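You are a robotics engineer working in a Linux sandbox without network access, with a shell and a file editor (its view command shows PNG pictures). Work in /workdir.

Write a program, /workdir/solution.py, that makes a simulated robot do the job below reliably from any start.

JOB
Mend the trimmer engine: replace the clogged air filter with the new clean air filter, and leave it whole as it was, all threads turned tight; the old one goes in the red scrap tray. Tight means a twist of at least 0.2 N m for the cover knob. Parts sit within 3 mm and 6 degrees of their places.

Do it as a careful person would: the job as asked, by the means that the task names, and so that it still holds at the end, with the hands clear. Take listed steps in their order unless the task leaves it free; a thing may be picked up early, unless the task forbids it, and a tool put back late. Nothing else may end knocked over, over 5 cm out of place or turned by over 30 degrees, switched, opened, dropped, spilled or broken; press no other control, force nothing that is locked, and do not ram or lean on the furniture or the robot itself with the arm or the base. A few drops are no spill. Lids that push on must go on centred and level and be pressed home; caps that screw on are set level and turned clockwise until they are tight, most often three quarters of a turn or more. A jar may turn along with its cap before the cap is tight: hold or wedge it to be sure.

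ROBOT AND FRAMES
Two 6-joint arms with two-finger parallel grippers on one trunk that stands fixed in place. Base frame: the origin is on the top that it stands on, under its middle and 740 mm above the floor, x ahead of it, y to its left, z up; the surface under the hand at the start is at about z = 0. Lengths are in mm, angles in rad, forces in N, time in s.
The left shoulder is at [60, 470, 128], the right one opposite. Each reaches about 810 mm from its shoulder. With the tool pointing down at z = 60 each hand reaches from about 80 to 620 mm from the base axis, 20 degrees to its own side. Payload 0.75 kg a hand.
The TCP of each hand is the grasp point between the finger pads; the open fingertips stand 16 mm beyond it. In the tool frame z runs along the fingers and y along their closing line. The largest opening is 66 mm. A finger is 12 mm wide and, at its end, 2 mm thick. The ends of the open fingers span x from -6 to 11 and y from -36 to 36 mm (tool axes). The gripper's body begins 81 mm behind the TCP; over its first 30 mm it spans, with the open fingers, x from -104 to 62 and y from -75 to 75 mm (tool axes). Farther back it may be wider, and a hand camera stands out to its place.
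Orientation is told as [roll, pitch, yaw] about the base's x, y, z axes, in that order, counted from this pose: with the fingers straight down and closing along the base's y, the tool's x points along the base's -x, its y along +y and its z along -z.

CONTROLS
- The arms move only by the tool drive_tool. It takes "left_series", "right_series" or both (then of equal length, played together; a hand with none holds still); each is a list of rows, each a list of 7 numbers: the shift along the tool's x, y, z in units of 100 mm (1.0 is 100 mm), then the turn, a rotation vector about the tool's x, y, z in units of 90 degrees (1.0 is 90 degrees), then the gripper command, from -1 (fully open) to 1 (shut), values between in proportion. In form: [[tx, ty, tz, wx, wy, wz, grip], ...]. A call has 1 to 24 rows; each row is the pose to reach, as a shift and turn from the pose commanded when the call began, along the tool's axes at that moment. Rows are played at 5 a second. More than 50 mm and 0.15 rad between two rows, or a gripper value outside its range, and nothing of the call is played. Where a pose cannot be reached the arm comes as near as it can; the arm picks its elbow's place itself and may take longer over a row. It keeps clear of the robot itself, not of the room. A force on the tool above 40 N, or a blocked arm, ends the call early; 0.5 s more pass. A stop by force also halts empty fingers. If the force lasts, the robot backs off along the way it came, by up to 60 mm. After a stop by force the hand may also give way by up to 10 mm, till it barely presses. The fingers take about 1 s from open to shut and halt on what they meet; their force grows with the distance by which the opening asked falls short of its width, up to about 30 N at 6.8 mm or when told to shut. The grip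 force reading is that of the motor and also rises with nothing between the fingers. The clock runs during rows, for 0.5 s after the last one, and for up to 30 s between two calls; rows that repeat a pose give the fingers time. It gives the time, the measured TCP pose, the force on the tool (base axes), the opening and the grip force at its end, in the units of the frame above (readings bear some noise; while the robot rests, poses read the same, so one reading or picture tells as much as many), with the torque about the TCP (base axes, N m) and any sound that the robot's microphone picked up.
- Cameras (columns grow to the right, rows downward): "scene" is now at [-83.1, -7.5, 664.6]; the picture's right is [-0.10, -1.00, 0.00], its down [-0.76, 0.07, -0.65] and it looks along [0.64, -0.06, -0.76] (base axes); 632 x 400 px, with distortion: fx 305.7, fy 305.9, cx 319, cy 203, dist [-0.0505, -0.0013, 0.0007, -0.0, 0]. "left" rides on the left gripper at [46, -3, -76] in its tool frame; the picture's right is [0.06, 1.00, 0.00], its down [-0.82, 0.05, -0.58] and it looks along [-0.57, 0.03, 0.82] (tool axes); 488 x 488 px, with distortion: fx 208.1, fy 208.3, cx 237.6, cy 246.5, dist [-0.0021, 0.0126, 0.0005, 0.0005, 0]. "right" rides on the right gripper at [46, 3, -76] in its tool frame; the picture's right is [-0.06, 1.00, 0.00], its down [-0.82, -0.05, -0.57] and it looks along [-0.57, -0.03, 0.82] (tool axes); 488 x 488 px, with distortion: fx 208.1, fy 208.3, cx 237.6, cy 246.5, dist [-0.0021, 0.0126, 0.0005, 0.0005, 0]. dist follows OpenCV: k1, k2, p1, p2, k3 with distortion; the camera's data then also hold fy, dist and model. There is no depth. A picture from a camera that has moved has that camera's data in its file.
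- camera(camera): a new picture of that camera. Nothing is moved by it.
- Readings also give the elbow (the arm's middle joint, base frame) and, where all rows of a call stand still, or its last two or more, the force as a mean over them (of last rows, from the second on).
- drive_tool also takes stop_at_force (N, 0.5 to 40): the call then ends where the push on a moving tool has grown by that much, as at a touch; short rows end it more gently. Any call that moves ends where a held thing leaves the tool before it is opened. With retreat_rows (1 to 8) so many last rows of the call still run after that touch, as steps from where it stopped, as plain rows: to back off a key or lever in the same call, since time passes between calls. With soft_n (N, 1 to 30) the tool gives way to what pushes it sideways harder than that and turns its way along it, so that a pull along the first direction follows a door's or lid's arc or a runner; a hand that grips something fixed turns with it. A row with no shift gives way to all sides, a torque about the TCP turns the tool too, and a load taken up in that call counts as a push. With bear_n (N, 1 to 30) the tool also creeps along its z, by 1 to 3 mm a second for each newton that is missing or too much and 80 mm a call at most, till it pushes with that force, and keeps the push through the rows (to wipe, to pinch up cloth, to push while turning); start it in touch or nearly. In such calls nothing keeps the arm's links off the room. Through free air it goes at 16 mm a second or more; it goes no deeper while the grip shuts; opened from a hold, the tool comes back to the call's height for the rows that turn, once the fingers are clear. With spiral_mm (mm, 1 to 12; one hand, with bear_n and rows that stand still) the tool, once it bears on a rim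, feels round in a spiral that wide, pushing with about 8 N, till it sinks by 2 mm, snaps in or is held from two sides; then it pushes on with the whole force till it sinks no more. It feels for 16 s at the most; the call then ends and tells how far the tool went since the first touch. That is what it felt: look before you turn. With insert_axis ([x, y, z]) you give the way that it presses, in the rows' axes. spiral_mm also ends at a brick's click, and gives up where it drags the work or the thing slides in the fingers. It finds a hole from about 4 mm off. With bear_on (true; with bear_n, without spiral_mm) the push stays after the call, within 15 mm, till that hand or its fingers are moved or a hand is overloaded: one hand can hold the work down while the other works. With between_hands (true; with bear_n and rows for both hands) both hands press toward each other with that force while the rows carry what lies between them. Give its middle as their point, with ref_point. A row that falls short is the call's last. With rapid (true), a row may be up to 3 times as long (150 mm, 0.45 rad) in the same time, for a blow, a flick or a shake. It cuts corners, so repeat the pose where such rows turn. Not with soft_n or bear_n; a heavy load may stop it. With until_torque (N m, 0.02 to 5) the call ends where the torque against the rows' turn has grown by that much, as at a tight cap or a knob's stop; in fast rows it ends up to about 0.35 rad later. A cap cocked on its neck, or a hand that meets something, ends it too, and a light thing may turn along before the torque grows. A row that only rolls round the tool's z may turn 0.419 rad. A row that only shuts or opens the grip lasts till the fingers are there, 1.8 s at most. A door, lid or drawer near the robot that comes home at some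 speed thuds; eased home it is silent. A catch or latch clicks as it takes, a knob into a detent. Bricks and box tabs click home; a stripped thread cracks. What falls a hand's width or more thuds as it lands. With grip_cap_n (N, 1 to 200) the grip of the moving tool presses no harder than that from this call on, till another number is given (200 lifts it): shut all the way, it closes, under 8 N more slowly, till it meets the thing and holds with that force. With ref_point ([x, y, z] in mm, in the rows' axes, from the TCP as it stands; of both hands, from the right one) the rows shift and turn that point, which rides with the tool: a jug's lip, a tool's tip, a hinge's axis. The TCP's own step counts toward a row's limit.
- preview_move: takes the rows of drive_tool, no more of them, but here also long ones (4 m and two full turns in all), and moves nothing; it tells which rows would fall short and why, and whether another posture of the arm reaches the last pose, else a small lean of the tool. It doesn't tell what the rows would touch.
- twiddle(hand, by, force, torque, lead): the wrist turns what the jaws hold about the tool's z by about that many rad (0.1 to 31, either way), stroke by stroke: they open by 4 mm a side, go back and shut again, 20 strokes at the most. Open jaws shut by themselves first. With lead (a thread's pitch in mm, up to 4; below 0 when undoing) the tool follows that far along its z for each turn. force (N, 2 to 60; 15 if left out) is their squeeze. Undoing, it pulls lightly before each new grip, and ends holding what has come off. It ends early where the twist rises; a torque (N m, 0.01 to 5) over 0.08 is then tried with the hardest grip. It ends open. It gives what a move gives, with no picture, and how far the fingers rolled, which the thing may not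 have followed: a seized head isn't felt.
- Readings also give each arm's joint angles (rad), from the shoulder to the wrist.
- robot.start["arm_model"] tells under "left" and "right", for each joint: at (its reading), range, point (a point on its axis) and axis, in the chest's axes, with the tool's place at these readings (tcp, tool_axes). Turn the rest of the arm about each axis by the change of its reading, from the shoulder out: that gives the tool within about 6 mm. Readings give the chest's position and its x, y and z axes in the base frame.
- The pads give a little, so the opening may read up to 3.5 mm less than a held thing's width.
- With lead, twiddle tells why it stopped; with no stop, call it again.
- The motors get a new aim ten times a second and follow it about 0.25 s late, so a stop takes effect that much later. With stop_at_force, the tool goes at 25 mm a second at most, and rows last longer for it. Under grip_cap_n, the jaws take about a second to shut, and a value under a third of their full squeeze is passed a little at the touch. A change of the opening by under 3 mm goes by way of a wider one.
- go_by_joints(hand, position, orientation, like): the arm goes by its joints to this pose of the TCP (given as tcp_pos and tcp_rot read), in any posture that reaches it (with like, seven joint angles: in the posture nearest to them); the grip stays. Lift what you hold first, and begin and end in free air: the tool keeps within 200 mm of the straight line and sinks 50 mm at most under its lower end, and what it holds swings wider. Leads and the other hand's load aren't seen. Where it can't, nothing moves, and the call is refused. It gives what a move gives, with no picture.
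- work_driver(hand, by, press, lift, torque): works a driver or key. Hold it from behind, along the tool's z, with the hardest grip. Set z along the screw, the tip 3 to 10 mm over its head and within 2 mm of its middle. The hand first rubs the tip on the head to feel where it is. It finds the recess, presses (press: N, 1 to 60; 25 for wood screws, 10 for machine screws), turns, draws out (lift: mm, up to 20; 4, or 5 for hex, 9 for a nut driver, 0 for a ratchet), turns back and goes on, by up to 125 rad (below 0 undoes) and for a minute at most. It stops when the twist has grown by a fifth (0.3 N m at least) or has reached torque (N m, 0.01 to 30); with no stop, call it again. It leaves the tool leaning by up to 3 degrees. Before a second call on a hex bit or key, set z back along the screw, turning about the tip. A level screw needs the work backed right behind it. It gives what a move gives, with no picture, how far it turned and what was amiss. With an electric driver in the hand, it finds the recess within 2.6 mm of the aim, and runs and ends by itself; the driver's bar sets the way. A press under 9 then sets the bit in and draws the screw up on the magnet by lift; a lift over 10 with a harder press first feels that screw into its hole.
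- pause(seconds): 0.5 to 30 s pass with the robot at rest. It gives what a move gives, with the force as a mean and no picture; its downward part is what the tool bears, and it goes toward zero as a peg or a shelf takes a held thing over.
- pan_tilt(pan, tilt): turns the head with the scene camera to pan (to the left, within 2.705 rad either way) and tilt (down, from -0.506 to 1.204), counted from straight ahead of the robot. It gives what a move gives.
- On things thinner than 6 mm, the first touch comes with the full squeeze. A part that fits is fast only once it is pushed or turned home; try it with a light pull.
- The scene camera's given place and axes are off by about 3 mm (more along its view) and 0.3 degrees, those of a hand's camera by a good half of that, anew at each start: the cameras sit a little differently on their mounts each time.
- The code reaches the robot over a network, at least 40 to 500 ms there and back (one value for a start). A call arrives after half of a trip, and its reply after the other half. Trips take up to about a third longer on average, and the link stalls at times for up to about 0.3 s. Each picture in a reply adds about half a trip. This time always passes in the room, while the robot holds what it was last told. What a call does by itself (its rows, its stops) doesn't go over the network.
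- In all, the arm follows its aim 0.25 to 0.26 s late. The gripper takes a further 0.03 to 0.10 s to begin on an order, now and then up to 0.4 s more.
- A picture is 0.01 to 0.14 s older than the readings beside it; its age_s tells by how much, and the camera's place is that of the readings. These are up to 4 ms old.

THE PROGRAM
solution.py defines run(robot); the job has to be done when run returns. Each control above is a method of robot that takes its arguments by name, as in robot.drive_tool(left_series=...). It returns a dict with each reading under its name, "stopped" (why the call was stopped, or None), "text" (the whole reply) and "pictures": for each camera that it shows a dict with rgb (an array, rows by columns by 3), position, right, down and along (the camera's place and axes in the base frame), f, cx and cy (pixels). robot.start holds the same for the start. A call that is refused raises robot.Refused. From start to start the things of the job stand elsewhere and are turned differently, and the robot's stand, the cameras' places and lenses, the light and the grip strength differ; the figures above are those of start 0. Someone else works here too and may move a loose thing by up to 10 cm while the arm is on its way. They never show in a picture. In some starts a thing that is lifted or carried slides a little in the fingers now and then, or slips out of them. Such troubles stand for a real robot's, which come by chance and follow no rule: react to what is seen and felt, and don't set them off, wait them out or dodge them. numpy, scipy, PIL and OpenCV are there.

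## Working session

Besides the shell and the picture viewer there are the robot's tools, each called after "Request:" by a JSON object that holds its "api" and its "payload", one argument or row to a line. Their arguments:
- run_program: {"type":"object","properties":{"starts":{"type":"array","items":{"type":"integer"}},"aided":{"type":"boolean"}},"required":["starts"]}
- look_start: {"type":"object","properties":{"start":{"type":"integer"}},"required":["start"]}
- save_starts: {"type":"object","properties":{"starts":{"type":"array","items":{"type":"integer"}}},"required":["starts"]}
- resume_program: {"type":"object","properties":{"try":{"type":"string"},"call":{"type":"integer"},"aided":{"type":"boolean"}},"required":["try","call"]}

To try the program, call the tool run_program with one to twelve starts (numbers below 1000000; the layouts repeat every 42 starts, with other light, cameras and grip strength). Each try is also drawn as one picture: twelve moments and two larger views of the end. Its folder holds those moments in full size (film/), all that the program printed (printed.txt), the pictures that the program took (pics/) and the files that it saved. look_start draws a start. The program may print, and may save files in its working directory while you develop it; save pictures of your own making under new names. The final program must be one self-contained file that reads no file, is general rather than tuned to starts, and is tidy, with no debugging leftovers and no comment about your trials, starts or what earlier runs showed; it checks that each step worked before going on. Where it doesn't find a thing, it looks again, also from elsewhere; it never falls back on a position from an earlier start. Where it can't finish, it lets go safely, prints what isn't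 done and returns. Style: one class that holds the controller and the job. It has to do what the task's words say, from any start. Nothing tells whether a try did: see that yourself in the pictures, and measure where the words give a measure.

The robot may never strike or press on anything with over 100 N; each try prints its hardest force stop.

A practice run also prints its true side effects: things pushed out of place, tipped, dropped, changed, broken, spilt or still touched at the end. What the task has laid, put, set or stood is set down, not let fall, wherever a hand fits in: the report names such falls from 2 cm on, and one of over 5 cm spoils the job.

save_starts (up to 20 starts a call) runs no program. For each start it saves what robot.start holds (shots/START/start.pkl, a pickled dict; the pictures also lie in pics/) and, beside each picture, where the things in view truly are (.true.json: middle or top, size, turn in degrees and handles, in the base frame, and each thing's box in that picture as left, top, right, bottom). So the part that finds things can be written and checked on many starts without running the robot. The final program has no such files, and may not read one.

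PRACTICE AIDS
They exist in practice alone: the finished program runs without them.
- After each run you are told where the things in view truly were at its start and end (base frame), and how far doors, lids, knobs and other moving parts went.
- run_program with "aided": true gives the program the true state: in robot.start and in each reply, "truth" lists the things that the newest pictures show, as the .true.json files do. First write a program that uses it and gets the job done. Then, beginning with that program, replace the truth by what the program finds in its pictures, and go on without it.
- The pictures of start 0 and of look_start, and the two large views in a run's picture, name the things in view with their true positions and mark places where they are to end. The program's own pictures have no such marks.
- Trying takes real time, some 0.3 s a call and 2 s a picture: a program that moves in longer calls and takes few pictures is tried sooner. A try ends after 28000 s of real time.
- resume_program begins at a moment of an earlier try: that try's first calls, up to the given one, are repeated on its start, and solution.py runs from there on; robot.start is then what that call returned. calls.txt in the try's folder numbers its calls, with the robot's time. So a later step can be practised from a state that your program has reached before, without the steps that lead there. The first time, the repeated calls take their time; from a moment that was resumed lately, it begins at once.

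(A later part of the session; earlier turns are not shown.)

```bash
cd /workdir && cat src/b_vision.py
```

```text
# Pictures

Fit = namedtuple("Fit", "frame support count information")


def camera_pose(picture):
    axes = np.array([picture["right"], picture["down"], picture["along"]], float).T
    return pose(Rotation.from_matrix(axes).as_matrix(), picture["position"])


def project(picture, points):
    """The pixels of points that are given in the camera's frame."""
    depth = np.maximum(points[..., 2], 1.0)
    x, y = points[..., 0] / depth, points[..., 1] / depth
    k1, k2, p1, p2, k3 = picture["dist"]
    r2 = np.minimum(x * x + y * y, 3.0)
    gain = 1 + r2 * (k1 + r2 * (k2 + r2 * k3))
    u = x * gain + 2 * p1 * x * y + p2 * (r2 + 2 * x * x)
    v = y * gain + p1 * (r2 + 2 * y * y) + 2 * p2 * x * y
    return np.stack([picture["cx"] + picture["f"] * u, picture["cy"] + picture["fy"] * v], -1)


def shadow(picture, frame, boxes, margin=0.0):
    """A mask of the pixels that boxes cover; frame is their pose in the camera's."""
    mask = np.zeros(picture["rgb"].shape[:2], np.uint8)
    for low, high in boxes:
        corners = carry(frame, lattice(low - margin, high + margin, 60))
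        corners = corners[corners[:, 2] > 10]
        if len(corners) > 2:
            cv2.fillConvexPoly(mask, cv2.convexHull(project(picture, corners).astype(np.int32)), 1)
    return mask


def finger_mask(picture, mount, opening):
    """A mask of what a hand's camera sees of the hand itself."""
    mask = np.zeros(picture["rgb"].shape[:2], np.uint8)
    mask[-26:] = 1
    for side in (-1, 1):
        y = side * (opening / 2 + np.array([-1.5, -2, 20]))
        front, back, beside = project(picture, carry(inverse(mount), np.c_[(10, -3, 10), y, (17, 17, 17)]))
        out = (beside - front) / np.linalg.norm(beside - front)
        down = side * np.array([-out[1], out[0]])
        corners = [front, back, back + 300 * down + 75 * out, back + 300 * down + 400 * out,
                   front + 55 * down + 400 * out]
        cv2.fillPoly(mask, [np.int32(corners)], 1)
    return mask


def outline(edges, eye):
    """Where edges lie as seen from this eye: their points, their tangents, and which of them show."""
    points, a, b, radius, kind = edges[:, :3], edges[:, 3:6], edges[:, 6:9], edges[:, 9:10], edges[:, 10]
    tangent = np.cross(a, b)
    view = eye - points
    view -= tangent * np.sum(view * tangent, 1, keepdims=True)
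    distance = np.linalg.norm(view, axis=1, keepdims=True)
    view /= distance
    normal = np.cross(tangent, view)
    normal *= np.where(np.sum(normal * (a + b), 1, keepdims=True) < 0, -1, 1)
    sine = np.minimum(radius / distance, 0.9)
    normal = normal * np.sqrt(1 - sine ** 2) + view * sine
    facing_a, facing_b = np.sum(view * a, 1), np.sum(view * b, 1)
    shows = (np.sum(normal * a, 1) >= 0) & (np.sum(normal * b, 1) >= 0)
    shows |= (kind == CREASE) & (np.minimum(facing_a, facing_b) > 0.12)
    return points + radius * normal, tangent, np.where(kind >= MARK, facing_a > 0.1, shows)


def hidden(points, eye, solids):
    """Which points lie behind one of these boxes."""
    way = eye - points
    way = np.where(np.abs(way) < 1e-9, 1e-9, way)
    a, b = (solids[:, None, 0] + 0.05 - points) / way, (solids[:, None, 1] - 0.05 - points) / way
    enter, leave = np.minimum(a, b).max(2), np.maximum(a, b).min(2)
    return ((enter < leave) & (leave > 1e-3) & (enter < 1)).any(0)


def sight(picture, model, frame, mask=None):
    """The visible edge samples of a shape: their kinds, points, pixels and normals in the picture."""
    eye = inverse(frame)[:3, 3]
    points, tangent, shows = outline(model.edges, eye)
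    seen = carry(frame, points)
    pixels = project(picture, seen)
    height, width = picture["rgb"].shape[:2]
    index = np.flatnonzero(shows & (seen[:, 2] > 20) & (pixels > 3).all(1) & (pixels < (width - 4, height - 4)).all(1))
    if mask is not None:
        index = index[mask[pixels[index, 1].astype(int), pixels[index, 0].astype(int)] == 0]
    index = index[~hidden(points[index], eye, model.solids)]
    along = project(picture, carry(frame, points[index] + 0.5 * tangent[index])) - pixels[index]
    length = np.linalg.norm(along, axis=1, keepdims=True) + 1e-9
    keep = length[:, 0] * seen[index, 2] > 0.12 * picture["f"]
    index = index[keep]
    return model.edges[index, 10], points[index], pixels[index], (along[:, ::-1] * (-1, 1) / length)[keep]


def pixel_slopes(picture, frame, points):
    """How the pixels of these points move with each element of a twist of the frame."""
    moves = np.concatenate([np.eye(3)[:, None] + 0 * points, np.cross(np.eye(3)[:, None], points) / 100])
    slopes = project(picture, carry(frame, points + 0.1 * moves)) - project(picture, carry(frame, points))
    return slopes * np.repeat([10, 1000], 3)[:, None, None]


def steps_across(image, kinds, pixels, normals, reach):
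    """Offsets and strengths of the four clearest colour steps, or bright crests, along each normal."""
    span = np.arange(-reach - 1, reach + 1.01, 0.5)
    profile = 0
    for shift in (-1.5, 0, 1.5):
        at = ((pixels + shift * normals[:, ::-1] * (-1, 1))[:, None] + span[:, None] * normals[:, None])
        profile = profile + cv2.remap(image, at.astype(np.float32), None, cv2.INTER_CUBIC,
                                      borderMode=cv2.BORDER_REPLICATE) / 3
    light = np.pad(profile.mean(2), ((0, 0), (2, 2)), "edge")
    crest = 1.5 * np.maximum(light[:, 3:-3] - (light[:, :-6] + light[:, 6:]) / 2, 0)
    signal = np.where(kinds[:, None] == CREST, crest, np.linalg.norm(profile[:, 2:] - profile[:, :-2], axis=2))
    before, here, after = signal[:, :-2], signal[:, 1:-1], signal[:, 2:]
    strongest = cv2.dilate(signal, np.ones((1, 11), np.uint8))[:, 1:-1]
    peaks = np.where((here >= before) & (here > after) & (here > 0.5 * strongest), here, 0)
    offsets = span[2:-2] + 0.25 * (before - after) / np.minimum(before - 2 * here + after, -1e-6)
    best = np.argsort(-peaks, 1)[:, :4]
    return np.take_along_axis(offsets, best, 1), np.take_along_axis(peaks, best, 1)


def fit_edges(picture, model, prior, spread, mask=None, start=np.zeros(6), widths=(3, 2, 1.3, 0.9, 0.7)):
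    """Lays a shape's edges onto the picture.

    prior is its expected pose in the camera's frame and spread the covariance of a twist from
    there. The fit's support is the share of the edge samples that found their edge.
    """
    image, stiffness, twist = picture["rgb"].astype(np.float32), np.linalg.inv(spread), start
    faint = np.minimum(2 + 0.07 * cv2.blur(image, (7, 7)).mean(2), 10)
    for width in widths:
        kinds, points, pixels, normals = sight(picture, model, prior @ nudge(twist), mask)
        if len(points) < 10:
            return Fit(prior, 0.0, 0, np.zeros((6, 6)))
        offsets, strengths = steps_across(image, kinds, pixels, normals, int(2 * width + 2))
        slopes = np.sum(pixel_slopes(picture, prior @ nudge(twist), points) * normals, 2).T
        clear = strengths ** 2 / (strengths ** 2 + faint[tuple(pixels.T[::-1].astype(int))][:, None] ** 2)
        change = np.zeros(6)
        for _ in range(4):
            weights = clear * np.exp(-(offsets - (slopes @ change)[:, None]) ** 2 / (2 * width ** 2))
            weights /= (weights.sum(1, keepdims=True) + 0.15) * (2 * width) ** 2
            information = slopes.T @ (slopes * weights.sum(1)[:, None])
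            change = np.linalg.solve(information + stiffness, slopes.T @ (weights * offsets).sum(1) - stiffness @ twist)
        twist = twist + change
    support = (clear * np.exp(-(offsets - (slopes @ change)[:, None]) ** 2 / 2)).max(1).mean()
    return Fit(prior @ nudge(twist), support, len(points), information)


def grain(picture, blur, mask=None):
    """The run of the edges near each pixel, as a complex number at twice their normal's angle."""
    image = cv2.GaussianBlur(picture["rgb"].astype(np.float32), (0, 0), 0.7)
    gx, gy = cv2.Sobel(image, -1, 1, 0, scale=0.25), cv2.Sobel(image, -1, 0, 1, scale=0.25)
    xx, yy, xy = (gx * gx).sum(2), (gy * gy).sum(2), (gx * gy).sum(2)
    field = np.dstack([xx - yy, 2 * xy]) / (xx + yy + 14.0 ** 2)[..., None]
    if mask is not None:
        field[mask > 0] = 0
    field = cv2.GaussianBlur(field, (0, 0), blur)
    field = field[..., 0] + 1j * field[..., 1]
    field /= np.abs(field) + 1.0 / blur
    field[[0, -1]] = field[:, [0, -1]] = 0
    return field


def agreement(picture, field, model, frame, twists):
    """How well a shape's edges run with the picture's, for small twists from a pose."""
    _, points, pixels, normals = sight(picture, model, frame)
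    if len(points) < 10:
        return np.zeros(len(twists))
    pick = np.linspace(0, len(points) - 1, min(200, len(points))).astype(int)
    slopes = pixel_slopes(picture, frame, points[pick]).reshape(6, -1)
    at = (twists @ slopes + pixels[pick].ravel() + 0.5).astype(np.int32)
    columns, rows = at[:, 0::2].clip(0, field.shape[1] - 1), at[:, 1::2].clip(0, field.shape[0] - 1)
    return (field[rows, columns] @ (normals[pick, 0] - 1j * normals[pick, 1]) ** 2).real / (len(pick) + 10)


def track(picture, model, prior, spread, mask=None):
    """Like fit_edges, for a pose that may be many pixels off."""
    chance, root = np.random.default_rng(0), np.linalg.cholesky(spread)
    draws = 1.3 * chance.normal(size=(3000, 6))
    for blur, scatter in ((5, 0.5), (3, 0.3), (2, 0.15), (1.5, 0)):
        scores = agreement(picture, grain(picture, blur, mask), model, prior, draws @ root.T)
        draws = np.repeat(draws[np.argsort(0.002 * (draws ** 2).sum(1) - scores)[:50]], 40, 0)
        draws += scatter * chance.normal(size=draws.shape)
    starts = [np.zeros(6), *draws[:1200:400] @ root.T]
    fits = [fit_edges(picture, model, prior, spread, mask, start) for start in starts]
    return max(fits, key=lambda fit: fit.support - 0.002 * strain(prior, fit.frame, spread))


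def match(picture, part, prior, spread, mask):
    """Like track, for a part whose lobes or pleats may lie in several ways."""
    rough = twist_of(inverse(prior) @ track(picture, part.shape, prior, spread, mask).frame)
    fits = [fit_edges(picture, guise, prior, spread, mask, rough + np.r_[shift * EY, 0, 0, 0], (1.5, 1, 0.7))
            for guise, shift in part.guises]
    return max(fits, key=lambda fit: fit.support - 0.002 * strain(prior, fit.frame, spread))


def merit_of(fit):
    """A fit's support, less something where few edges bear it out."""
    return fit.support * fit.count / (fit.count + 8)


def strain(prior, frame, spread):
    """The squared distance of a pose from the expected one, in standard deviations."""
    twist = twist_of(inverse(prior) @ frame)
    return twist @ np.linalg.solve(spread, twist)


def scan(picture, camera, model, centre, extent, yaws, mask, keep, stance):
    """The likeliest poses of a shape that stands in a stance, at one of the yaws, within a level rectangle."""
    field, to_camera, found = grain(picture, 2.0, mask), inverse(camera), []
    counts = np.ceil(np.divide(extent, carry(to_camera, centre)[2].clip(200) / 10)).astype(int)
    tile = np.divide(extent, counts)
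    for i, j in product(*[np.arange(1 - count, count, 2) for count in counts]):
        middle = centre + np.r_[tile * (i, j), 0]
        step = 3.5 * carry(to_camera, middle)[2] / picture["f"]
        if step > 0.8:
            shifts = lattice((*-tile, 0), (*tile, 0), step)
            for yaw in yaws:
                frame = upright(*middle, yaw) @ stance
                scores = agreement(picture, field, model, to_camera @ frame, np.c_[shifts @ frame[:3, :3], 0 * shifts])
                found.append((scores.max(), upright(*shifts[np.argmax(scores)]) @ frame))
    chosen = []
    for _, frame in sorted(found, key=lambda item: -item[0]):
        if len(chosen) < keep and all(np.linalg.norm(frame[:3, 3] - other[:3, 3]) > 10 for other in chosen):
            chosen.append(frame)
    return chosen


def spot_fits(picture, camera, model, centre, extent, yaws, mask=None, keep=4, stance=np.eye(4)):
    """The fits of a shape at the likeliest of its standing poses, best first."""
    axes = twist_map(pose(stance[:3, :3].T))
    spread = axes @ variances(12, 12, 3, 0.006, 0.006, 0.15) @ axes.T
    fits = [fit_edges(picture, model, inverse(camera) @ frame, spread, mask)
            for frame in scan(picture, camera, model, np.array(centre, float), extent, yaws, mask, keep, stance)]
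    return sorted(fits, key=lambda fit: -fit.support)


def colours(picture, frame, points, mask=None):
    """The colours at points of a frame that is given in the camera's, and which of them are in sight."""
    seen = carry(frame, points)
    at = project(picture, seen).astype(np.float32).reshape(len(points), -1, 2)
    clear = np.ones(picture["rgb"].shape[:2], np.uint8) if mask is None else 1 - mask
    known = (cv2.remap(clear, at, None, cv2.INTER_NEAREST) > 0).reshape(seen.shape[:-1]) & (seen[..., 2] > 30)
    return cv2.remap(picture["rgb"], at, None, cv2.INTER_LINEAR).reshape(seen.shape).astype(np.float32), known


def tint(picture, frame, half, mask=None):
    """The middling shares of red, green and blue on a level square round a frame's origin, and its brightness."""
    values, known = colours(picture, frame, lattice((-half, -half, 0), (half, half, 0), half / 8), mask)
    if not known.any():
        return np.ones(3) / 3, 255
    values = values[known] + 3
    return np.median(values / values.sum(1, keepdims=True), 0), np.median(values)


def looks_like(picture, part, frame, mask):
    """Whether the picture has a part's colour where the part would be."""
    shares, brightness = tint(picture, frame @ upright(z=-part.height / 2), part.half[0] / 2, mask)
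    return np.abs(shares - part.colour).max() < 0.115 and brightness < part.glare


def table_end(picture, camera):
    """How far ahead the table meets the wall: the first clear step in brightness that runs all along it."""
    points = np.stack(np.meshgrid(np.arange(520, 900, 3.0), np.arange(-150, 450, 15), [0], indexing="ij"), -1)[:, :, 0]
    light = np.log(colours(picture, inverse(camera), points)[0].mean(2) + 10)
    steps = np.median(np.abs(light[4:] - light[:-4]), 1)
    return points[3 + np.argmax(steps > 0.6 * steps.max()), 0, 0]


def filter_places(picture, camera, mask):
    """Places that look like the clean filter from afar, a dark dot on a pale block: (score, pose), best first."""
    xs, ys = np.arange(60, 620, 1.5), np.arange(-520, 520, 1.5)
    points = np.stack(np.meshgrid(xs, ys, [24.0], indexing="ij"), -1)[:, :, 0]
    view, known = colours(picture, inverse(camera), points, mask)
    light, colour = cv2.GaussianBlur(np.log(view.mean(2) + 10), (0, 0), 2.3), cv2.GaussianBlur(view, (0, 0), 6)
    around = [np.roll(light, (round(10 * np.cos(a)), round(10 * np.sin(a))), (0, 1)) for a in np.arange(8) * np.pi / 4]
    dot = np.where(known & (np.ptp(colour, axis=2) < 0.33 * (colour.max(2) + 10)), np.sort(around, 0)[1] - light, 0)
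    peaks = np.argwhere((dot == cv2.dilate(dot, np.ones((13, 13)))) & (dot > 0.08))
    field, shifts, places = grain(picture, 1.3, mask), lattice((-3, -3, 0), (3, 3, 0), 3), []
    for i, j in peaks[np.argsort(-dot[tuple(peaks.T)])][:80]:
        frames = [inverse(camera) @ upright(xs[i], ys[j], 24, yaw) for yaw in np.arange(16) * np.pi / 16]
        scores = [agreement(picture, field, FAR_FILTER, frame, np.c_[shifts, 0 * shifts]).max() for frame in frames]
        fit = fit_edges(picture, FAR_FILTER, frames[np.argmax(scores)], variances(3, 3, 2, 0.01, 0.01, 0.1), mask,
                        widths=(1.5, 1, 0.7))
        places.append((max(scores) + fit.support / 2, camera @ fit.frame))
    return sorted(places, key=lambda place: -place[0])
```

```bash
cd /workdir && cat src/c_arm.py
```

```text
# Arms

JOINTS = [0, 1, 3, 4, 5, 6]
DOWN = pose(np.diag([-1.0, 1.0, -1.0]))
WRIST, SPAN, REACH, SWIVEL = 200.0, 605.8, 600.0, 2.7
Chain = namedtuple("Chain", "zero points axes tool")


def chain_of(model, chest):
    axes = np.array(model["axis"])[JOINTS]
    tool = pose(Rotation.from_matrix(np.transpose(model["tool_axes"])).as_matrix(), np.add(model["tcp"], chest))
    return Chain(np.array(model["at"])[JOINTS], np.array(model["point"])[JOINTS] + chest,
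                 axes / np.linalg.norm(axes, axis=1, keepdims=True), tool)


def forward(chain, angles):
    """The tool's pose at these joint angles, and the twist of each joint in the base frame."""
    frame, points, axes = np.eye(4), [], []
    for point, axis, angle in zip(chain.points, chain.axes, angles - chain.zero):
        points.append(carry(frame, point))
        axes.append(frame[:3, :3] @ axis)
        rotation = turn(angle * axis)
        frame = frame @ pose(rotation, point - rotation @ point)
    return frame @ chain.tool, np.hstack([np.cross(points, axes), axes]).T


def solve(chain, goal, angles):
    """The joint angles near the given ones that bring the tool to a pose."""
    weights = np.repeat([1.0, 200.0], 3)
    for _ in range(12):
        tool, twists = forward(chain, angles)
        error = weights * twist_of(inverse(tool) @ goal)
        if np.abs(error).max() < 0.01:
            break
        slopes = weights[:, None] * (twist_map(inverse(tool)) @ twists)
        angles = angles + np.linalg.solve(slopes.T @ slopes + 25 * np.eye(6), slopes.T @ error).clip(-0.3, 0.3)
    return angles


def friction(chain, tool):
    """The middle and the half width of the band in which each joint's command may lead it before it moves."""
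    reach = np.linalg.norm(tool[:2, 3] - chain.points[1, :2])
    return (np.array([0, 6.9 - 0.03 * reach, -2, 0, 0, 0]) / 1000,
            np.array([2.3, 3 + 0.026 * reach, 10, 4.2, 5, 4.2]) / 1000)


def wrist_of(tools, shoulder):
    return tools[..., :3, 3] - WRIST * tools[..., :3, 2] - shoulder


def forearm_of(wrist):
    """The direction from the elbow to a wrist that is given from the shoulder."""
    level = np.linalg.norm(wrist[:, :2], axis=1, keepdims=True)
    slope = np.arctan2(wrist[:, 2:], level) - np.arccos(np.minimum(np.hypot(level, wrist[:, 2:]) / SPAN, 1))
    return np.c_[np.cos(slope) * wrist[:, :2] / level, np.sin(slope)]


def swivel_of(tools, shoulder):
    """How far the last joint is turned from the middle of its range."""
    hinge = np.cross(forearm_of(wrist_of(tools, shoulder)), tools[:, :3, 2])
    return np.arctan2(np.sum(hinge * tools[:, :3, 0], 1), np.sum(hinge * tools[:, :3, 1], 1))


def overbent(tools, shoulder):
    """Which tool poses bend the wrist down too far, or too little to steer it."""
    wrist = wrist_of(tools, shoulder)
    forearm, across = forearm_of(wrist), np.cross(EZ, wrist)
    down = np.sum(np.cross(forearm, tools[:, :3, 2]) * across, 1) / np.linalg.norm(across, axis=1)
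    return (np.sum(forearm * tools[:, :3, 2], 1) < np.cos(2.1)) | (down < 0.28)


def within_reach(tools, shoulder, lift):
    """Which tool poses the arm reaches, also when they are raised by lift."""
    lifted, out = upright(z=lift) @ tools, tools[:, :2, 3] - shoulder[:2]
    erect_swivel = wrapped(heading(tools @ DOWN) - np.arctan2(out[:, 1], out[:, 0]))
    return ((np.linalg.norm(wrist_of(lifted, shoulder), axis=1) < REACH) & ~overbent(lifted, shoulder)
            & ~overbent(tools, shoulder) & (np.abs([swivel_of(tools, shoulder), erect_swivel]).max(0) <= SWIVEL))


def raised(tools, height, shoulder):
    """Tool poses lifted by a height, and drawn in toward the shoulder where they are out of reach."""
    tools = upright(z=height) @ tools
    wrist, out = wrist_of(tools, shoulder), tools[..., :2, 3] - shoulder[:2]
    out /= np.linalg.norm(out, axis=-1, keepdims=True)
    ahead = np.sum(wrist[..., :2] * out, -1)
    excess = ahead - np.sqrt(np.maximum(REACH ** 2 - np.sum(wrist ** 2, -1) + ahead ** 2, 0))
    tools[..., :2, 3] -= np.maximum(excess, 0)[..., None] * out
    return tools


def gaps(points, obstacles):
    """For each set of points, its distance from the nearest of the obstacles: (frame, boxes)."""
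    nearest = np.full(len(points), np.inf)
    for frame, boxes in obstacles:
        local = carry(inverse(frame), points).astype(np.float32)
        for low, high in boxes.astype(np.float32):
            outside = np.maximum(np.maximum(low - local, local - high), 0)
            nearest = np.minimum(nearest, np.einsum("ijk,ijk->ij", outside, outside).min(1))
    return np.sqrt(nearest)


def clearance(tools, shoulder, obstacles, body=HAND):
    """How far the hand and the forearm keep from the obstacles, and the palm from the table, at each of the tool's poses."""
    wrist = wrist_of(tools, shoulder)
    forearm = shoulder + wrist[:, None] - np.arange(0, 301, 30)[:, None] * forearm_of(wrist)[:, None]
    hand = body @ tools[:, :3, :3].transpose(0, 2, 1) + tools[:, None, :3, 3]
    return np.min([gaps(hand, obstacles), gaps(forearm, obstacles) - 40, hand[:, :len(PALM), 2].min(1)], 0)


def straight(start, goal, step, angle=0.1):
    """Poses along the straight way from start to goal, without start."""
    twist = twist_of(inverse(start) @ goal)
    count = int(max(np.linalg.norm(twist[:3]) / step, np.linalg.norm(twist[3:]) / angle)) + 1
    return [start @ nudge(twist * (i + 1) / count) for i in range(count)]


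def route(start, goal, shoulder, cruise, erect):
    """Poses that rise from start to a cruising height, swing round the shoulder and sink to goal.

    With erect, the tool swings without its lean.
    """
    corners, tools = [], []
    for tool, floor, lean in ((start, 0, 1), (start, cruise, 1 - erect), (goal, cruise, 1 - erect), (goal, 0, 1)):
        (x, y), level = tool[:2, 3] - shoulder[:2], tool @ DOWN
        tilt = lean * twist_of(upright(yaw=-heading(level)) @ level)[3:5]
        bearing = np.arctan2(y, x)
        corners.append(np.r_[bearing, np.hypot(x, y), max(tool[2, 3], floor),
                             bearing + wrapped(heading(level) - bearing), tilt])
    for a, b in zip(corners, corners[1:]):
        length = np.linalg.norm((b - a)[:3] * (max(a[1], b[1]), 1, 1))
        count = int(np.ceil(max(length / 30, np.linalg.norm((b - a)[3:]) / 0.12)))
        for bearing, radius, height, yaw, roll, pitch in np.linspace(a, b, count + 1)[1:]:
            x, y = shoulder[:2] + radius * np.array([np.cos(bearing), np.sin(bearing)])
            tools.append(upright(x, y, height, yaw) @ pose(turn((roll, pitch, 0))) @ DOWN)
    return raised(np.array(tools or [goal]), 0, shoulder)


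def grasp(part, lean=0.0, roll=0.0, shift=0.0, pitch=0.0):
    """The tool's pose in a part's frame when it grips the part, which lies pitched about its x axis.

    The tool leans about the line on which the fingers close, rolls across that line, and is shifted along the part.
    """
    pads = pose(turn(-pitch * EX), (0, shift, part.hold - 12)) @ upright(z=5 * abs(lean) + 0.3 * part.width * abs(roll))
    return pads @ pose(turn(roll * EY) @ turn(lean * EX)) @ upright(z=12, yaw=np.pi / 2) @ DOWN


def stance_of(part, pitch):
    """The pose of a part that stands with its middle over the origin, pitched about its x axis."""
    height = part.half[1] * abs(np.sin(pitch)) + part.height / 2 * abs(np.cos(pitch))
    return pose(turn(pitch * EX), height * EZ) @ upright(z=part.height / 2)


def pitch_of(frame):
    return np.arctan2(frame[2, 1], frame[2, 2])


def middle_of(part, frame):
    return carry(frame, -part.height / 2 * EZ)


def bulk_of(part):
    return np.array([((-part.half[0], -part.half[1], -part.height), (*part.half, 0))], float)
```

```bash
cd /workdir && sed -n 1,420p src/d_job.py
```

```text
# The job

SIDES = ("left", "right")
SLOTS = {"left": slice(0, 9), "right": slice(9, 18),
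         **{name: slice(18 + 4 * i, 22 + 4 * i) for i, name in enumerate(["engine", "tray", *PARTS])}}
LEANS = (0.0, 0.2, -0.2, 0.35, -0.35, 0.5, -0.5)
LOOKOUTS = (("right", (380, -60)), ("left", (380, 120)), ("left", (330, 330)), ("right", (330, -280)),
            ("left", (140, 150)), ("right", (140, -150)))
OPEN = 66.0
TRAY_FLOOR = 4.0
THREAD = 6.3
TIGHT = 0.3

# How far a part may be from its last known pose: in the fingers, after a slip in them, and on the stud.
SHIFTED = variances(1.5, 1.5, 1.5, 0.05, 0.05, 0.05)
SLIPPED = variances(5, 5, 5, 0.17, 0.17, 0.17)
SETTLED = variances(1, 1, 3, 0.03, 0.03, 0.08)

# A hand's hold on the knob, and the knob's yaws on the engine between which that hand can turn it.
Stroke = namedtuple("Stroke", "side hold low high")


class Mechanic:
    """Drives the robot through the job.

    The state holds each arm's joint offsets and shift, and the place and yaw of each thing that
    stands on the table. A part's owner is the table, the engine, a hand, or None while it is
    lost; within holds its pose in the engine's or the tool's frame, or its tilt on the table.
    A step that fails raises RuntimeError, and the next one is chosen from where things then are.
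    """

    def __init__(self, robot):
        self.robot, self.readings = robot, robot.start
        self.chain = {side: chain_of(robot.start["arm_model"][side], robot.start["chest position"]) for side in SIDES}
        self.shoulder = {side: self.chain[side].points[1] for side in SIDES}
        self.angles = {side: self.read_angles(side) for side in SIDES}
        self.slack = {side: np.zeros(6) for side in SIDES}
        self.opening = {side: OPEN for side in SIDES}
        self.resting = {side: False for side in SIDES}
        self.mount, self.scenery, self.chance = {}, [], np.random.default_rng(0)
        self.state = np.zeros(42)
        self.spread = variances(*2 * [0.02, 0.02, 0.02, 0.06, 0.05, 0.06, 2, 2, 2], *24 * [1])
        self.owner = {"knob": "engine", "cover": "engine", "old": "engine", "new": "table"}
        self.within = {name: upright(z=part.seat) for name, part in PARTS.items()}
        self.lose("new", upright(z=-1))
        self.mapped = self.laid = self.tight = self.checked = False

    # Where things are

    def read_angles(self, side):
        tool = pose(Rotation.from_euler("xyz", self.readings[side + "_tcp_rot"]).as_matrix(),
                    self.readings[side + "_tcp_pos"]) @ DOWN
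        return solve(self.chain[side], tool, np.array(self.readings[side + "_joint angles"])[JOINTS])

    def frame(self, name):
        """The best estimate of the pose of a tool or a thing."""
        if self.owner.get(name) in ("engine", *SIDES):
            return self.frame(self.owner[name]) @ self.within[name]
        values = self.state[SLOTS[name]]
        if name in SIDES:
            return upright(*values[6:]) @ forward(self.chain[name], self.angles[name] + values[:6])[0]
        return upright(*values) @ self.within.get(name, np.eye(4))

    def suppose(self, name, frame, level=6.0, height=1.5, yaw=0.05):
        """Starts the estimate of a thing that stands on the table afresh."""
        slot = SLOTS[name]
        self.state[slot] = *frame[:3, 3], heading(frame)
        self.spread[slot] = self.spread[:, slot] = 0
        self.spread[slot, slot] = variances(level, level, height, yaw)
        if name in PARTS:
            self.owner[name], self.within[name] = "table", inverse(upright(*self.state[slot])) @ frame

    def doubt(self, name, level, yaw):
        """Allows for a thing having been shifted."""
        self.spread[SLOTS[name], SLOTS[name]] += variances(level, level, 0, yaw)

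    def hand_over(self, name, owner):
        self.within[name] = inverse(self.frame(owner)) @ self.frame(name)
        self.owner[name] = owner

    def lose(self, name, last):
        self.suppose(name, last)
        self.owner[name] = None

    def held(self, side):
        return next((name for name in PARTS if self.owner[name] == side), None)

    def on_stud(self, frame):
        return np.linalg.norm((frame - self.frame("engine"))[:2, 3]) < 20

    def seated(self, name):
        part, frame = PARTS[name], self.within[name]
        return (self.owner[name] == "engine" and np.linalg.norm(frame[:3, 3] - part.seat * EZ) < 2.5
                and np.hypot(*frame[:2, 2]) < 0.06 and abs(wrapped(heading(frame), part.period)) < 0.08)

    def scrapped(self):
        corners = carry(inverse(self.frame("tray")) @ self.frame("old"), lattice(*bulk_of(PARTS["old"])[0], 100))
        return self.laid and self.owner["old"] == "table" and np.abs(corners[:, :2]).max() < 67

    def erectness(self, name):
        """The cosine of a part's tilt; in a hand, of its tilt when the hand points down."""
        return -self.within[name][2, 2] if self.owner[name] in SIDES else self.within[name][2, 2]

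    def upset(self, name):
        return self.erectness(name) < (0.5 if self.owner[name] in SIDES else 0.8)

    def engine_model(self):
        """The engine with the parts that are on it; only the cover lends it edges."""
        stack = [name for name in PARTS if self.owner[name] == "engine"]
        shapes = [Shape(PARTS[name].shape.edges[:None if name == "cover" else 0], PARTS[name].shape.solids)
                  for name in stack]
        return assembly([ENGINE, *shapes], [np.eye(4), *[self.within[name] for name in stack]])

    def obstacles(self, *without):
        things = [(np.eye(4), ROBOT_BULK), *self.scenery]
        things += [(self.frame(name), bulk) for name, bulk in (("engine", ENGINE_BULK), ("tray", TRAY_BULK))
                   if name not in without]
        return things + [(self.frame(name), bulk_of(part)) for name, part in PARTS.items()
                         if self.owner[name] in ("table", "engine") and not {name, self.owner[name]} & set(without)]

    # Moving

    def call(self, control, **arguments):
        reply = getattr(self.robot, control)(**arguments)
        if "left_tcp_pos" in reply:
            self.readings = reply
            for side in SIDES:
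                angles = self.read_angles(side)
                change, joints = angles - self.angles[side], np.arange(6) + SLOTS[side].start
                self.spread[joints, joints] += 0.003 ** 2 * np.minimum(np.abs(change), 1.5)
                self.angles[side], self.slack[side] = angles, self.slack[side] - change
        return reply

    def play(self, side, twists, loaded=False, **options):
        """Plays twists from the commanded pose, and tells whether the call was stopped.

        The slack is how far each joint's command leads its reading. Unless the hand is loaded,
        that is no more than the joint's friction makes it.
        """
        grip = 1 - 2 * self.opening[side] / OPEN
        rows = [[float(value) for value in (*twist[:3] / 100, *twist[3:] / (np.pi / 2), grip)] for twist in twists]
        stopped = self.call("drive_tool", **{side + "_series": rows}, **options)["stopped"]
        if stopped:
            self.slack[side] = np.zeros(6)
        elif not loaded:
            middle, half = friction(self.chain[side], self.frame(side))
            self.slack[side] = self.slack[side].clip(middle - 1.2 * half, middle + 1.2 * half)
        name = self.held(side)
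        if name and self.opening[side] == 0 and not self.grips(side, name):
            self.lose(name, self.frame(name))
            raise RuntimeError(f"the {PARTS[name].label} has left the fingers")
        return bool(stopped)

    def drive(self, side, tools, **options):
        """Takes the tool through poses, leading each joint by its friction; tells whether it was stopped."""
        chain, (offsets, shift) = self.chain[side], np.split(self.state[SLOTS[side]], [6])
        angles = anchor = self.angles[side]
        middle, half = friction(chain, self.frame(side))
        lead, path = (self.slack[side] - middle) / half, [(forward(chain, angles + self.slack[side])[0], None)]
        for tool in tools:
            angles = solve(chain, upright(*-shift) @ tool, angles + offsets) - offsets
            way = np.sign(angles - anchor) * (np.abs(angles - anchor) > 0.0007)
            anchor = np.where(way != 0, angles, anchor)
            lead = np.where((way != 0) & (way * lead < 0.5), 0.85 * way, lead)
            middle, half = friction(chain, tool)
            command = angles + middle + lead * half
            path += [(step, command) for step in straight(path[-1][0], forward(chain, command)[0], 45, 0.14)]
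        self.resting[side] = False
        for first in range(0, len(path) - 1, 20):
            (start, _), *rows = path[first:first + 21]
            self.slack[side] = rows[-1][1] - self.angles[side]
            if self.play(side, [twist_of(inverse(start) @ step) for step, _ in rows], **options):
                return True
        return False

    def move(self, side, goal, step=20.0, **options):
        return self.drive(side, straight(self.frame(side), goal, step), **options)

    def rise(self, side, height, step=10.0, **options):
        return self.move(side, raised(self.frame(side), height, self.shoulder[side]), step, **options)

    def swing(self, side, goal):
        """Goes to a pose in free air, by the route that keeps best clear of things."""
        name, body, shoulder = self.held(side), HAND, self.shoulder[side]
        if name:
            body = np.vstack([body, carry(self.within[name], lattice(*bulk_of(PARTS[name])[0]))])
        obstacles = self.obstacles() if self.scenery else []
        routes = [route(self.frame(side), goal, shoulder, cruise, erect)
                  for cruise in (0, 90, 140, 200, 250, 280) for erect in (0, 1)]
        costs = [np.sum(20 + np.maximum(40 - clearance(tools, shoulder, obstacles, body), 0) ** 2
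                        + 300 * overbent(tools, shoulder)) for tools in routes]
        if self.drive(side, routes[np.argmin(costs)]):
            raise RuntimeError(f"the {side} arm was stopped on its way")

    def rest(self, side):
        if not self.resting[side]:
            self.swing(side, upright(260, 0.9 * self.shoulder[side][1], 310) @ DOWN)
            self.resting[side] = True

    def travel(self, side, goal):
        """Swings to a pose once the other arm is out of the way."""
        self.rest(SIDES[1 - SIDES.index(side)])
        self.swing(side, goal)

    def fingers(self, side, opening, squeeze=None):
        self.opening[side] = min(opening, OPEN)
        self.play(side, [np.zeros(6)], loaded=opening == 0, **({"grip_cap_n": squeeze} if squeeze else {}))

    def grips(self, side, name):
        return abs(self.readings[side + "_width"] - PARTS[name].width) < 5

    # Seeing

    def calibrate(self, side):
        """Finds how a hand's camera sits, from the fingers in its pictures."""
        fits = []
        for reply in (self.robot.start, None):
            readings = reply or self.readings
            picture = (reply or self.call("camera", camera=side))["pictures"][side]
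            tool = pose(Rotation.from_euler("xyz", readings[side + "_tcp_rot"]).as_matrix(), readings[side + "_tcp_pos"])
            prior = inverse(camera_pose(picture)) @ tool @ DOWN
            fits += [fit_edges(picture, fingers_shape(readings[side + "_width"]), prior,
                               variances(3, 3, 3, 0.003, 0.003, 0.003), None, np.r_[depth * prior[2, :3], 0, 0, 0],
                               (4, 3, 2, 1.3, 0.8)) for depth in range(-6, 7, 3)]
        self.mount[side] = inverse(max(fits, key=lambda fit: fit.support).frame)

    def snap(self, side):
        """A picture from a hand's camera, with the mask of its fingers."""
        picture = self.call("camera", camera=side)["pictures"][side]
        return picture, finger_mask(picture, self.mount[side], self.readings[side + "_width"])

    def expect(self, side, name):
        """A standing thing's pose in a hand's camera, how that moves with the state, and its spread."""
        tool, thing = self.frame(side), self.frame(name)
        twists = forward(self.chain[side], self.angles[side] + self.state[SLOTS[side]][:6])[1]
        slopes = np.zeros((6, len(self.state)))
        slopes[:, SLOTS[side]] = -twist_map(inverse(thing)) @ np.c_[twists, np.eye(6)[:, :3]]
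        slopes[:, SLOTS[name]] = np.kron(np.eye(2), thing[:3, :3].T)[:, [0, 1, 2, 5]]
        shake = twist_map(inverse(thing) @ tool)
        noise = shake @ variances(0.3, 0.3, 0.3, 0.002, 0.002, 0.002) @ shake.T
        noise += variances(0.15, 0.15, 0.15, *{"engine": 3 * [0.001], "knob": (0.02, 0.02, 0.1)}.get(name, 3 * [0.008]))
        return inverse(tool @ self.mount[side]) @ thing, slopes, slopes @ self.spread @ slopes.T + noise

    def observe(self, side, name, picture, mask):
        """Corrects the state by a standing thing in a hand's picture, and tells whether it was there."""
        prior, _, spread = self.expect(side, name)
        if name in PARTS:
            fit, proof = match(picture, PARTS[name], prior, spread, mask), PARTS[name].proof
        else:
            fit, proof = track(picture, self.engine_model() if name == "engine" else TRAY, prior, spread, mask), 0.47
        self.trace(side, name, picture, mask, prior, spread, fit)  # DBG
        if (fit.count < 15 or fit.support < max(proof, 0.85 - fit.count / 130) or strain(prior, fit.frame, spread) > 90
                or name in PARTS and not looks_like(picture, PARTS[name], fit.frame, mask)):
            return False
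        before = self.state.copy()
        for _ in range(3):
            prior, slopes, spread = self.expect(side, name)
            stiffness = np.linalg.inv(spread)
            gain = self.spread @ slopes.T @ stiffness
            self.state = before + gain @ (twist_of(inverse(prior) @ fit.frame) + slopes @ (self.state - before))
        self.spread -= gain @ (spread - np.linalg.inv(fit.information + stiffness)) @ gain.T
        self.spread = (self.spread + self.spread.T) / 2
        return True

    def inspect(self, side, name, picture, mask, *spreads):
        """Measures how a part sits in the hand or on the engine, and tells whether it was there."""
        camera = self.frame(side) @ self.mount[side]
        prior, fits = inverse(camera) @ self.frame(name), []
        for spread in spreads:
            fits.append(match(picture, PARTS[name], prior, spread, mask))
            self.trace(side, name, picture, mask, prior, spread, fits[-1])  # DBG
            if fits[-1].support > 0.7:
                break
        fit = max(fits, key=lambda fit: fit.support)
        if fit.support < PARTS[name].proof - 0.05 or fit.count < 20:
            return False
        self.within[name] = inverse(self.frame(self.owner[name])) @ camera @ fit.frame
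        return True

    def look(self, side, *names):
        """Looks at what the hand holds, the engine and the named things; gives those that were seen."""
        picture, mask = self.snap(side)
        seen, held = set(), self.held(side)
        if held:
            if self.inspect(side, held, picture, mask, SHIFTED, SLIPPED):
                seen.add(held)
            mask = mask | shadow(picture, inverse(self.mount[side]) @ self.within[held], bulk_of(PARTS[held]), 1.5)
        for name in dict.fromkeys(("engine", *names)):
            if self.owner.get(name) == "engine":
                if "engine" in seen and self.inspect(side, name, picture, mask, SETTLED):
                    seen.add(name)
            elif self.observe(side, name, picture, mask):
                seen.add(name)
        return seen

    def overview(self, pan=0.0, tilt=1.0):
        """A picture of the table with the arms out of the way, and the camera's pose."""
        for side in SIDES:
            self.rest(side)
            if side not in self.mount:
                self.calibrate(side)
        self.call("pan_tilt", pan=pan, tilt=tilt)
        picture = self.call("camera", camera="scene")["pictures"]["scene"]
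        return picture, camera_pose(picture)

    def survey(self):
        """Finds the engine, the trays and the leaflet."""
        for pan, tilt in ((0, 1.0), (0.25, 1.15), (-0.25, 0.9)):
            picture, camera = self.overview(pan, tilt)
            model = self.engine_model()
            engines = spot_fits(picture, camera, Shape(model.edges[::2], model.solids), (280, 0, SEAT), (200, 280),
                                np.arange(36) * np.pi / 18)
            mask = shadow(picture, engines[0].frame, model.solids, 3)
            trays = [fit for fit in spot_fits(picture, camera, TRAY, (300, 0, 0), (220, 480), np.arange(12) * np.pi / 24,
                                              mask, 10) if fit.support > 0.55]
            tints = [tint(picture, fit.frame, 60, mask)[0] for fit in trays]
            red = [fit for fit, shares in zip(trays, tints) if shares[0] > 0.39 and shares[0] > 1.25 * shares[1]]
            if engines[0].support > 0.6 and red:
                break
        else:
            raise RuntimeError("the engine or the red tray isn't to be seen")
        for name, fit, height in (("engine", engines[0], SEAT), ("tray", red[0], 0)):
            frame = camera @ fit.frame
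            self.suppose(name, upright(*frame[:2, 3], height, heading(frame)), height=1.0)
        blue = [fit for fit, shares in zip(trays, tints) if shares[2] > shares[0]]
        leaflets = spot_fits(picture, camera, LEAFLET, (450, 0, 0), (150, 500), np.radians(np.arange(-125, -54, 5)), mask)
        self.scenery = [(camera @ fits[0].frame, bulk)
                        for fits, bulk in ((leaflets, LEAFLET_BULK), (blue, TRAY_BULK)) if fits]
        self.scenery.append((upright(x=table_end(picture, camera)), WALL_BULK))
        self.mapped = True

    def known_mask(self, picture, camera, *without):
        """A mask of the pixels that known things cover, other than the trays."""
        shadows = [shadow(picture, inverse(camera) @ frame, bulk) for frame, bulk in self.obstacles(*without)
                   if bulk is not TRAY_BULK and bulk is not WALL_BULK]
        return np.max(shadows, 0)

    def floor(self, point):
        """The height of what lies under a point: a tray's floor or the table."""
        trays = [frame for frame, bulk in self.obstacles() if bulk is TRAY_BULK]
        return TRAY_FLOOR * any(np.abs(carry(inverse(tray), point)[:2]).max() < 66 for tray in trays)

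    def settled(self, name, frame):
        """The pose nearest to the given one in which a part stands on one of its faces."""
        middle, pitch = middle_of(PARTS[name], frame), np.pi / 2 * np.round(pitch_of(frame) / (np.pi / 2))
        return upright(*middle[:2], self.floor(middle), np.arctan2(*frame[1::-1, 0])) @ stance_of(PARTS[name], pitch)

    def stance_fits(self, name, yaw, picture, camera, mask, centre, extent, keep):
        """Fits of a part that is upright, on end or upside down within a rectangle of the table."""
        part, fits = PARTS[name], []
        model = FAR_FILTER if part.shape is FILTER else part.shape
        for pitch in (0, np.pi / 2, -np.pi / 2, np.pi):
            yaws = yaw + np.arange(-9, 9) * np.pi / 18
            fits += spot_fits(picture, camera, model, (*centre[:2], self.floor((*centre[:2], 0))), extent,
                              yaws[::18] if name == "knob" and pitch % np.pi == 0 else yaws, mask, keep,
                              stance_of(part, pitch))
        return [fit for fit in fits if looks_like(picture, part, fit.frame, mask)]

    def visit(self, name, frame, yaw):
        """Looks closely at a place where a part may lie, in whatever way, and tells whether it does.

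        Of two yaws that look alike it takes the one nearer to the given yaw.
        """
        part, middle = PARTS[name], middle_of(PARTS[name], frame)
        side = self.nearest(middle)
        self.lose(name, frame)
        picture, camera, mask = self.view(side, middle[:2], 100 + middle[2] * 2)
        fits = [match(picture, part, fit.frame, variances(4, 4, 4, 0.03, 0.03, 0.03), mask)
                for fit in self.stance_fits(name, yaw, picture, camera, mask, middle, (25, 25), 2)]
        print("   stances", [(round(fit.support, 2), fit.count, round(pitch_of(camera @ fit.frame), 1)) for fit in fits])  # DBG
        if not fits:
            return False
        fit = max(fits, key=merit_of)
        if fit.support < 0.8:
            fits = [match(picture, part, fit.frame @ nudge(np.r_[0, 0, 0, tilt]), SLIPPED, mask)
                    for tilt in 0.15 * np.vstack([np.eye(3), -np.eye(3)])]
            print("   tilted", [round(fit.support, 2) for fit in fits])  # DBG
            fit = max(fit, *fits, key=merit_of)
        frame = camera @ fit.frame
        flat = self.settled(name, frame)
        if np.linalg.norm(twist_of(inverse(flat) @ frame) * (1, 1, 1, 100, 100, 100)) < 9:
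            self.suppose(name, flat, 4, 1.5, 0.1)
        else:
            self.suppose(name, frame, 3, 3, 0.05)
        return fit.support > part.proof + 0.05 and self.observe(side, name, picture, mask)

    def visit_stud(self, name, frame):
        """Looks whether a part is on the stud, and tells so."""
        engine, part = self.frame("engine"), PARTS[name]
        side = self.nearest(engine[:3, 3])
        self.travel(side, self.lookout(side, engine[:3, 3], SEAT + STUD + 50))
        self.owner[name] = "engine"
        self.within[name] = upright(z=part.seat + THREAD * (name == "knob"), yaw=heading(inverse(engine) @ frame))
        return name in self.look(side, name)

    def nearest(self, point):
        return min(SIDES, key=lambda side: np.linalg.norm(point - self.shoulder[side]))

    def lookout(self, side, point, height):
        """A pose of the tool, at least so high and clear of things, from which its camera sees a point."""
        shoulder = self.shoulder[side]
        above = upright(*point[:2], 0, np.arctan2(*(point - shoulder)[1::-1]))
        tools = np.array([raised(above @ upright(x=-back) @ DOWN, z, shoulder)
                          for z in np.linspace(height, 280, 6) for back in (20, 55, 90)])
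        return tools[np.argmax(np.minimum(clearance(tools, shoulder, self.obstacles()), 40))]

    def view(self, side, point, height):
        """A picture of the table round a point from a hand's camera, that camera's pose, and the fingers' mask."""
        self.travel(side, self.lookout(side, np.r_[point, 0], height))
        picture, mask = self.snap(side)
        self.observe(side, "engine", picture, mask)
        return picture, self.frame(side) @ self.mount[side], mask

    def places(self, name, last, picture, camera, mask, centre, extent):
        """The two likeliest places of a part within a rectangle of the table."""
        mask, places = mask | self.known_mask(picture, camera), []
        if last[2, 3] > 0:
            places = [(merit_of(fit) - np.linalg.norm((camera @ fit.frame - last)[:2, 3]) / 2000, camera @ fit.frame)
```

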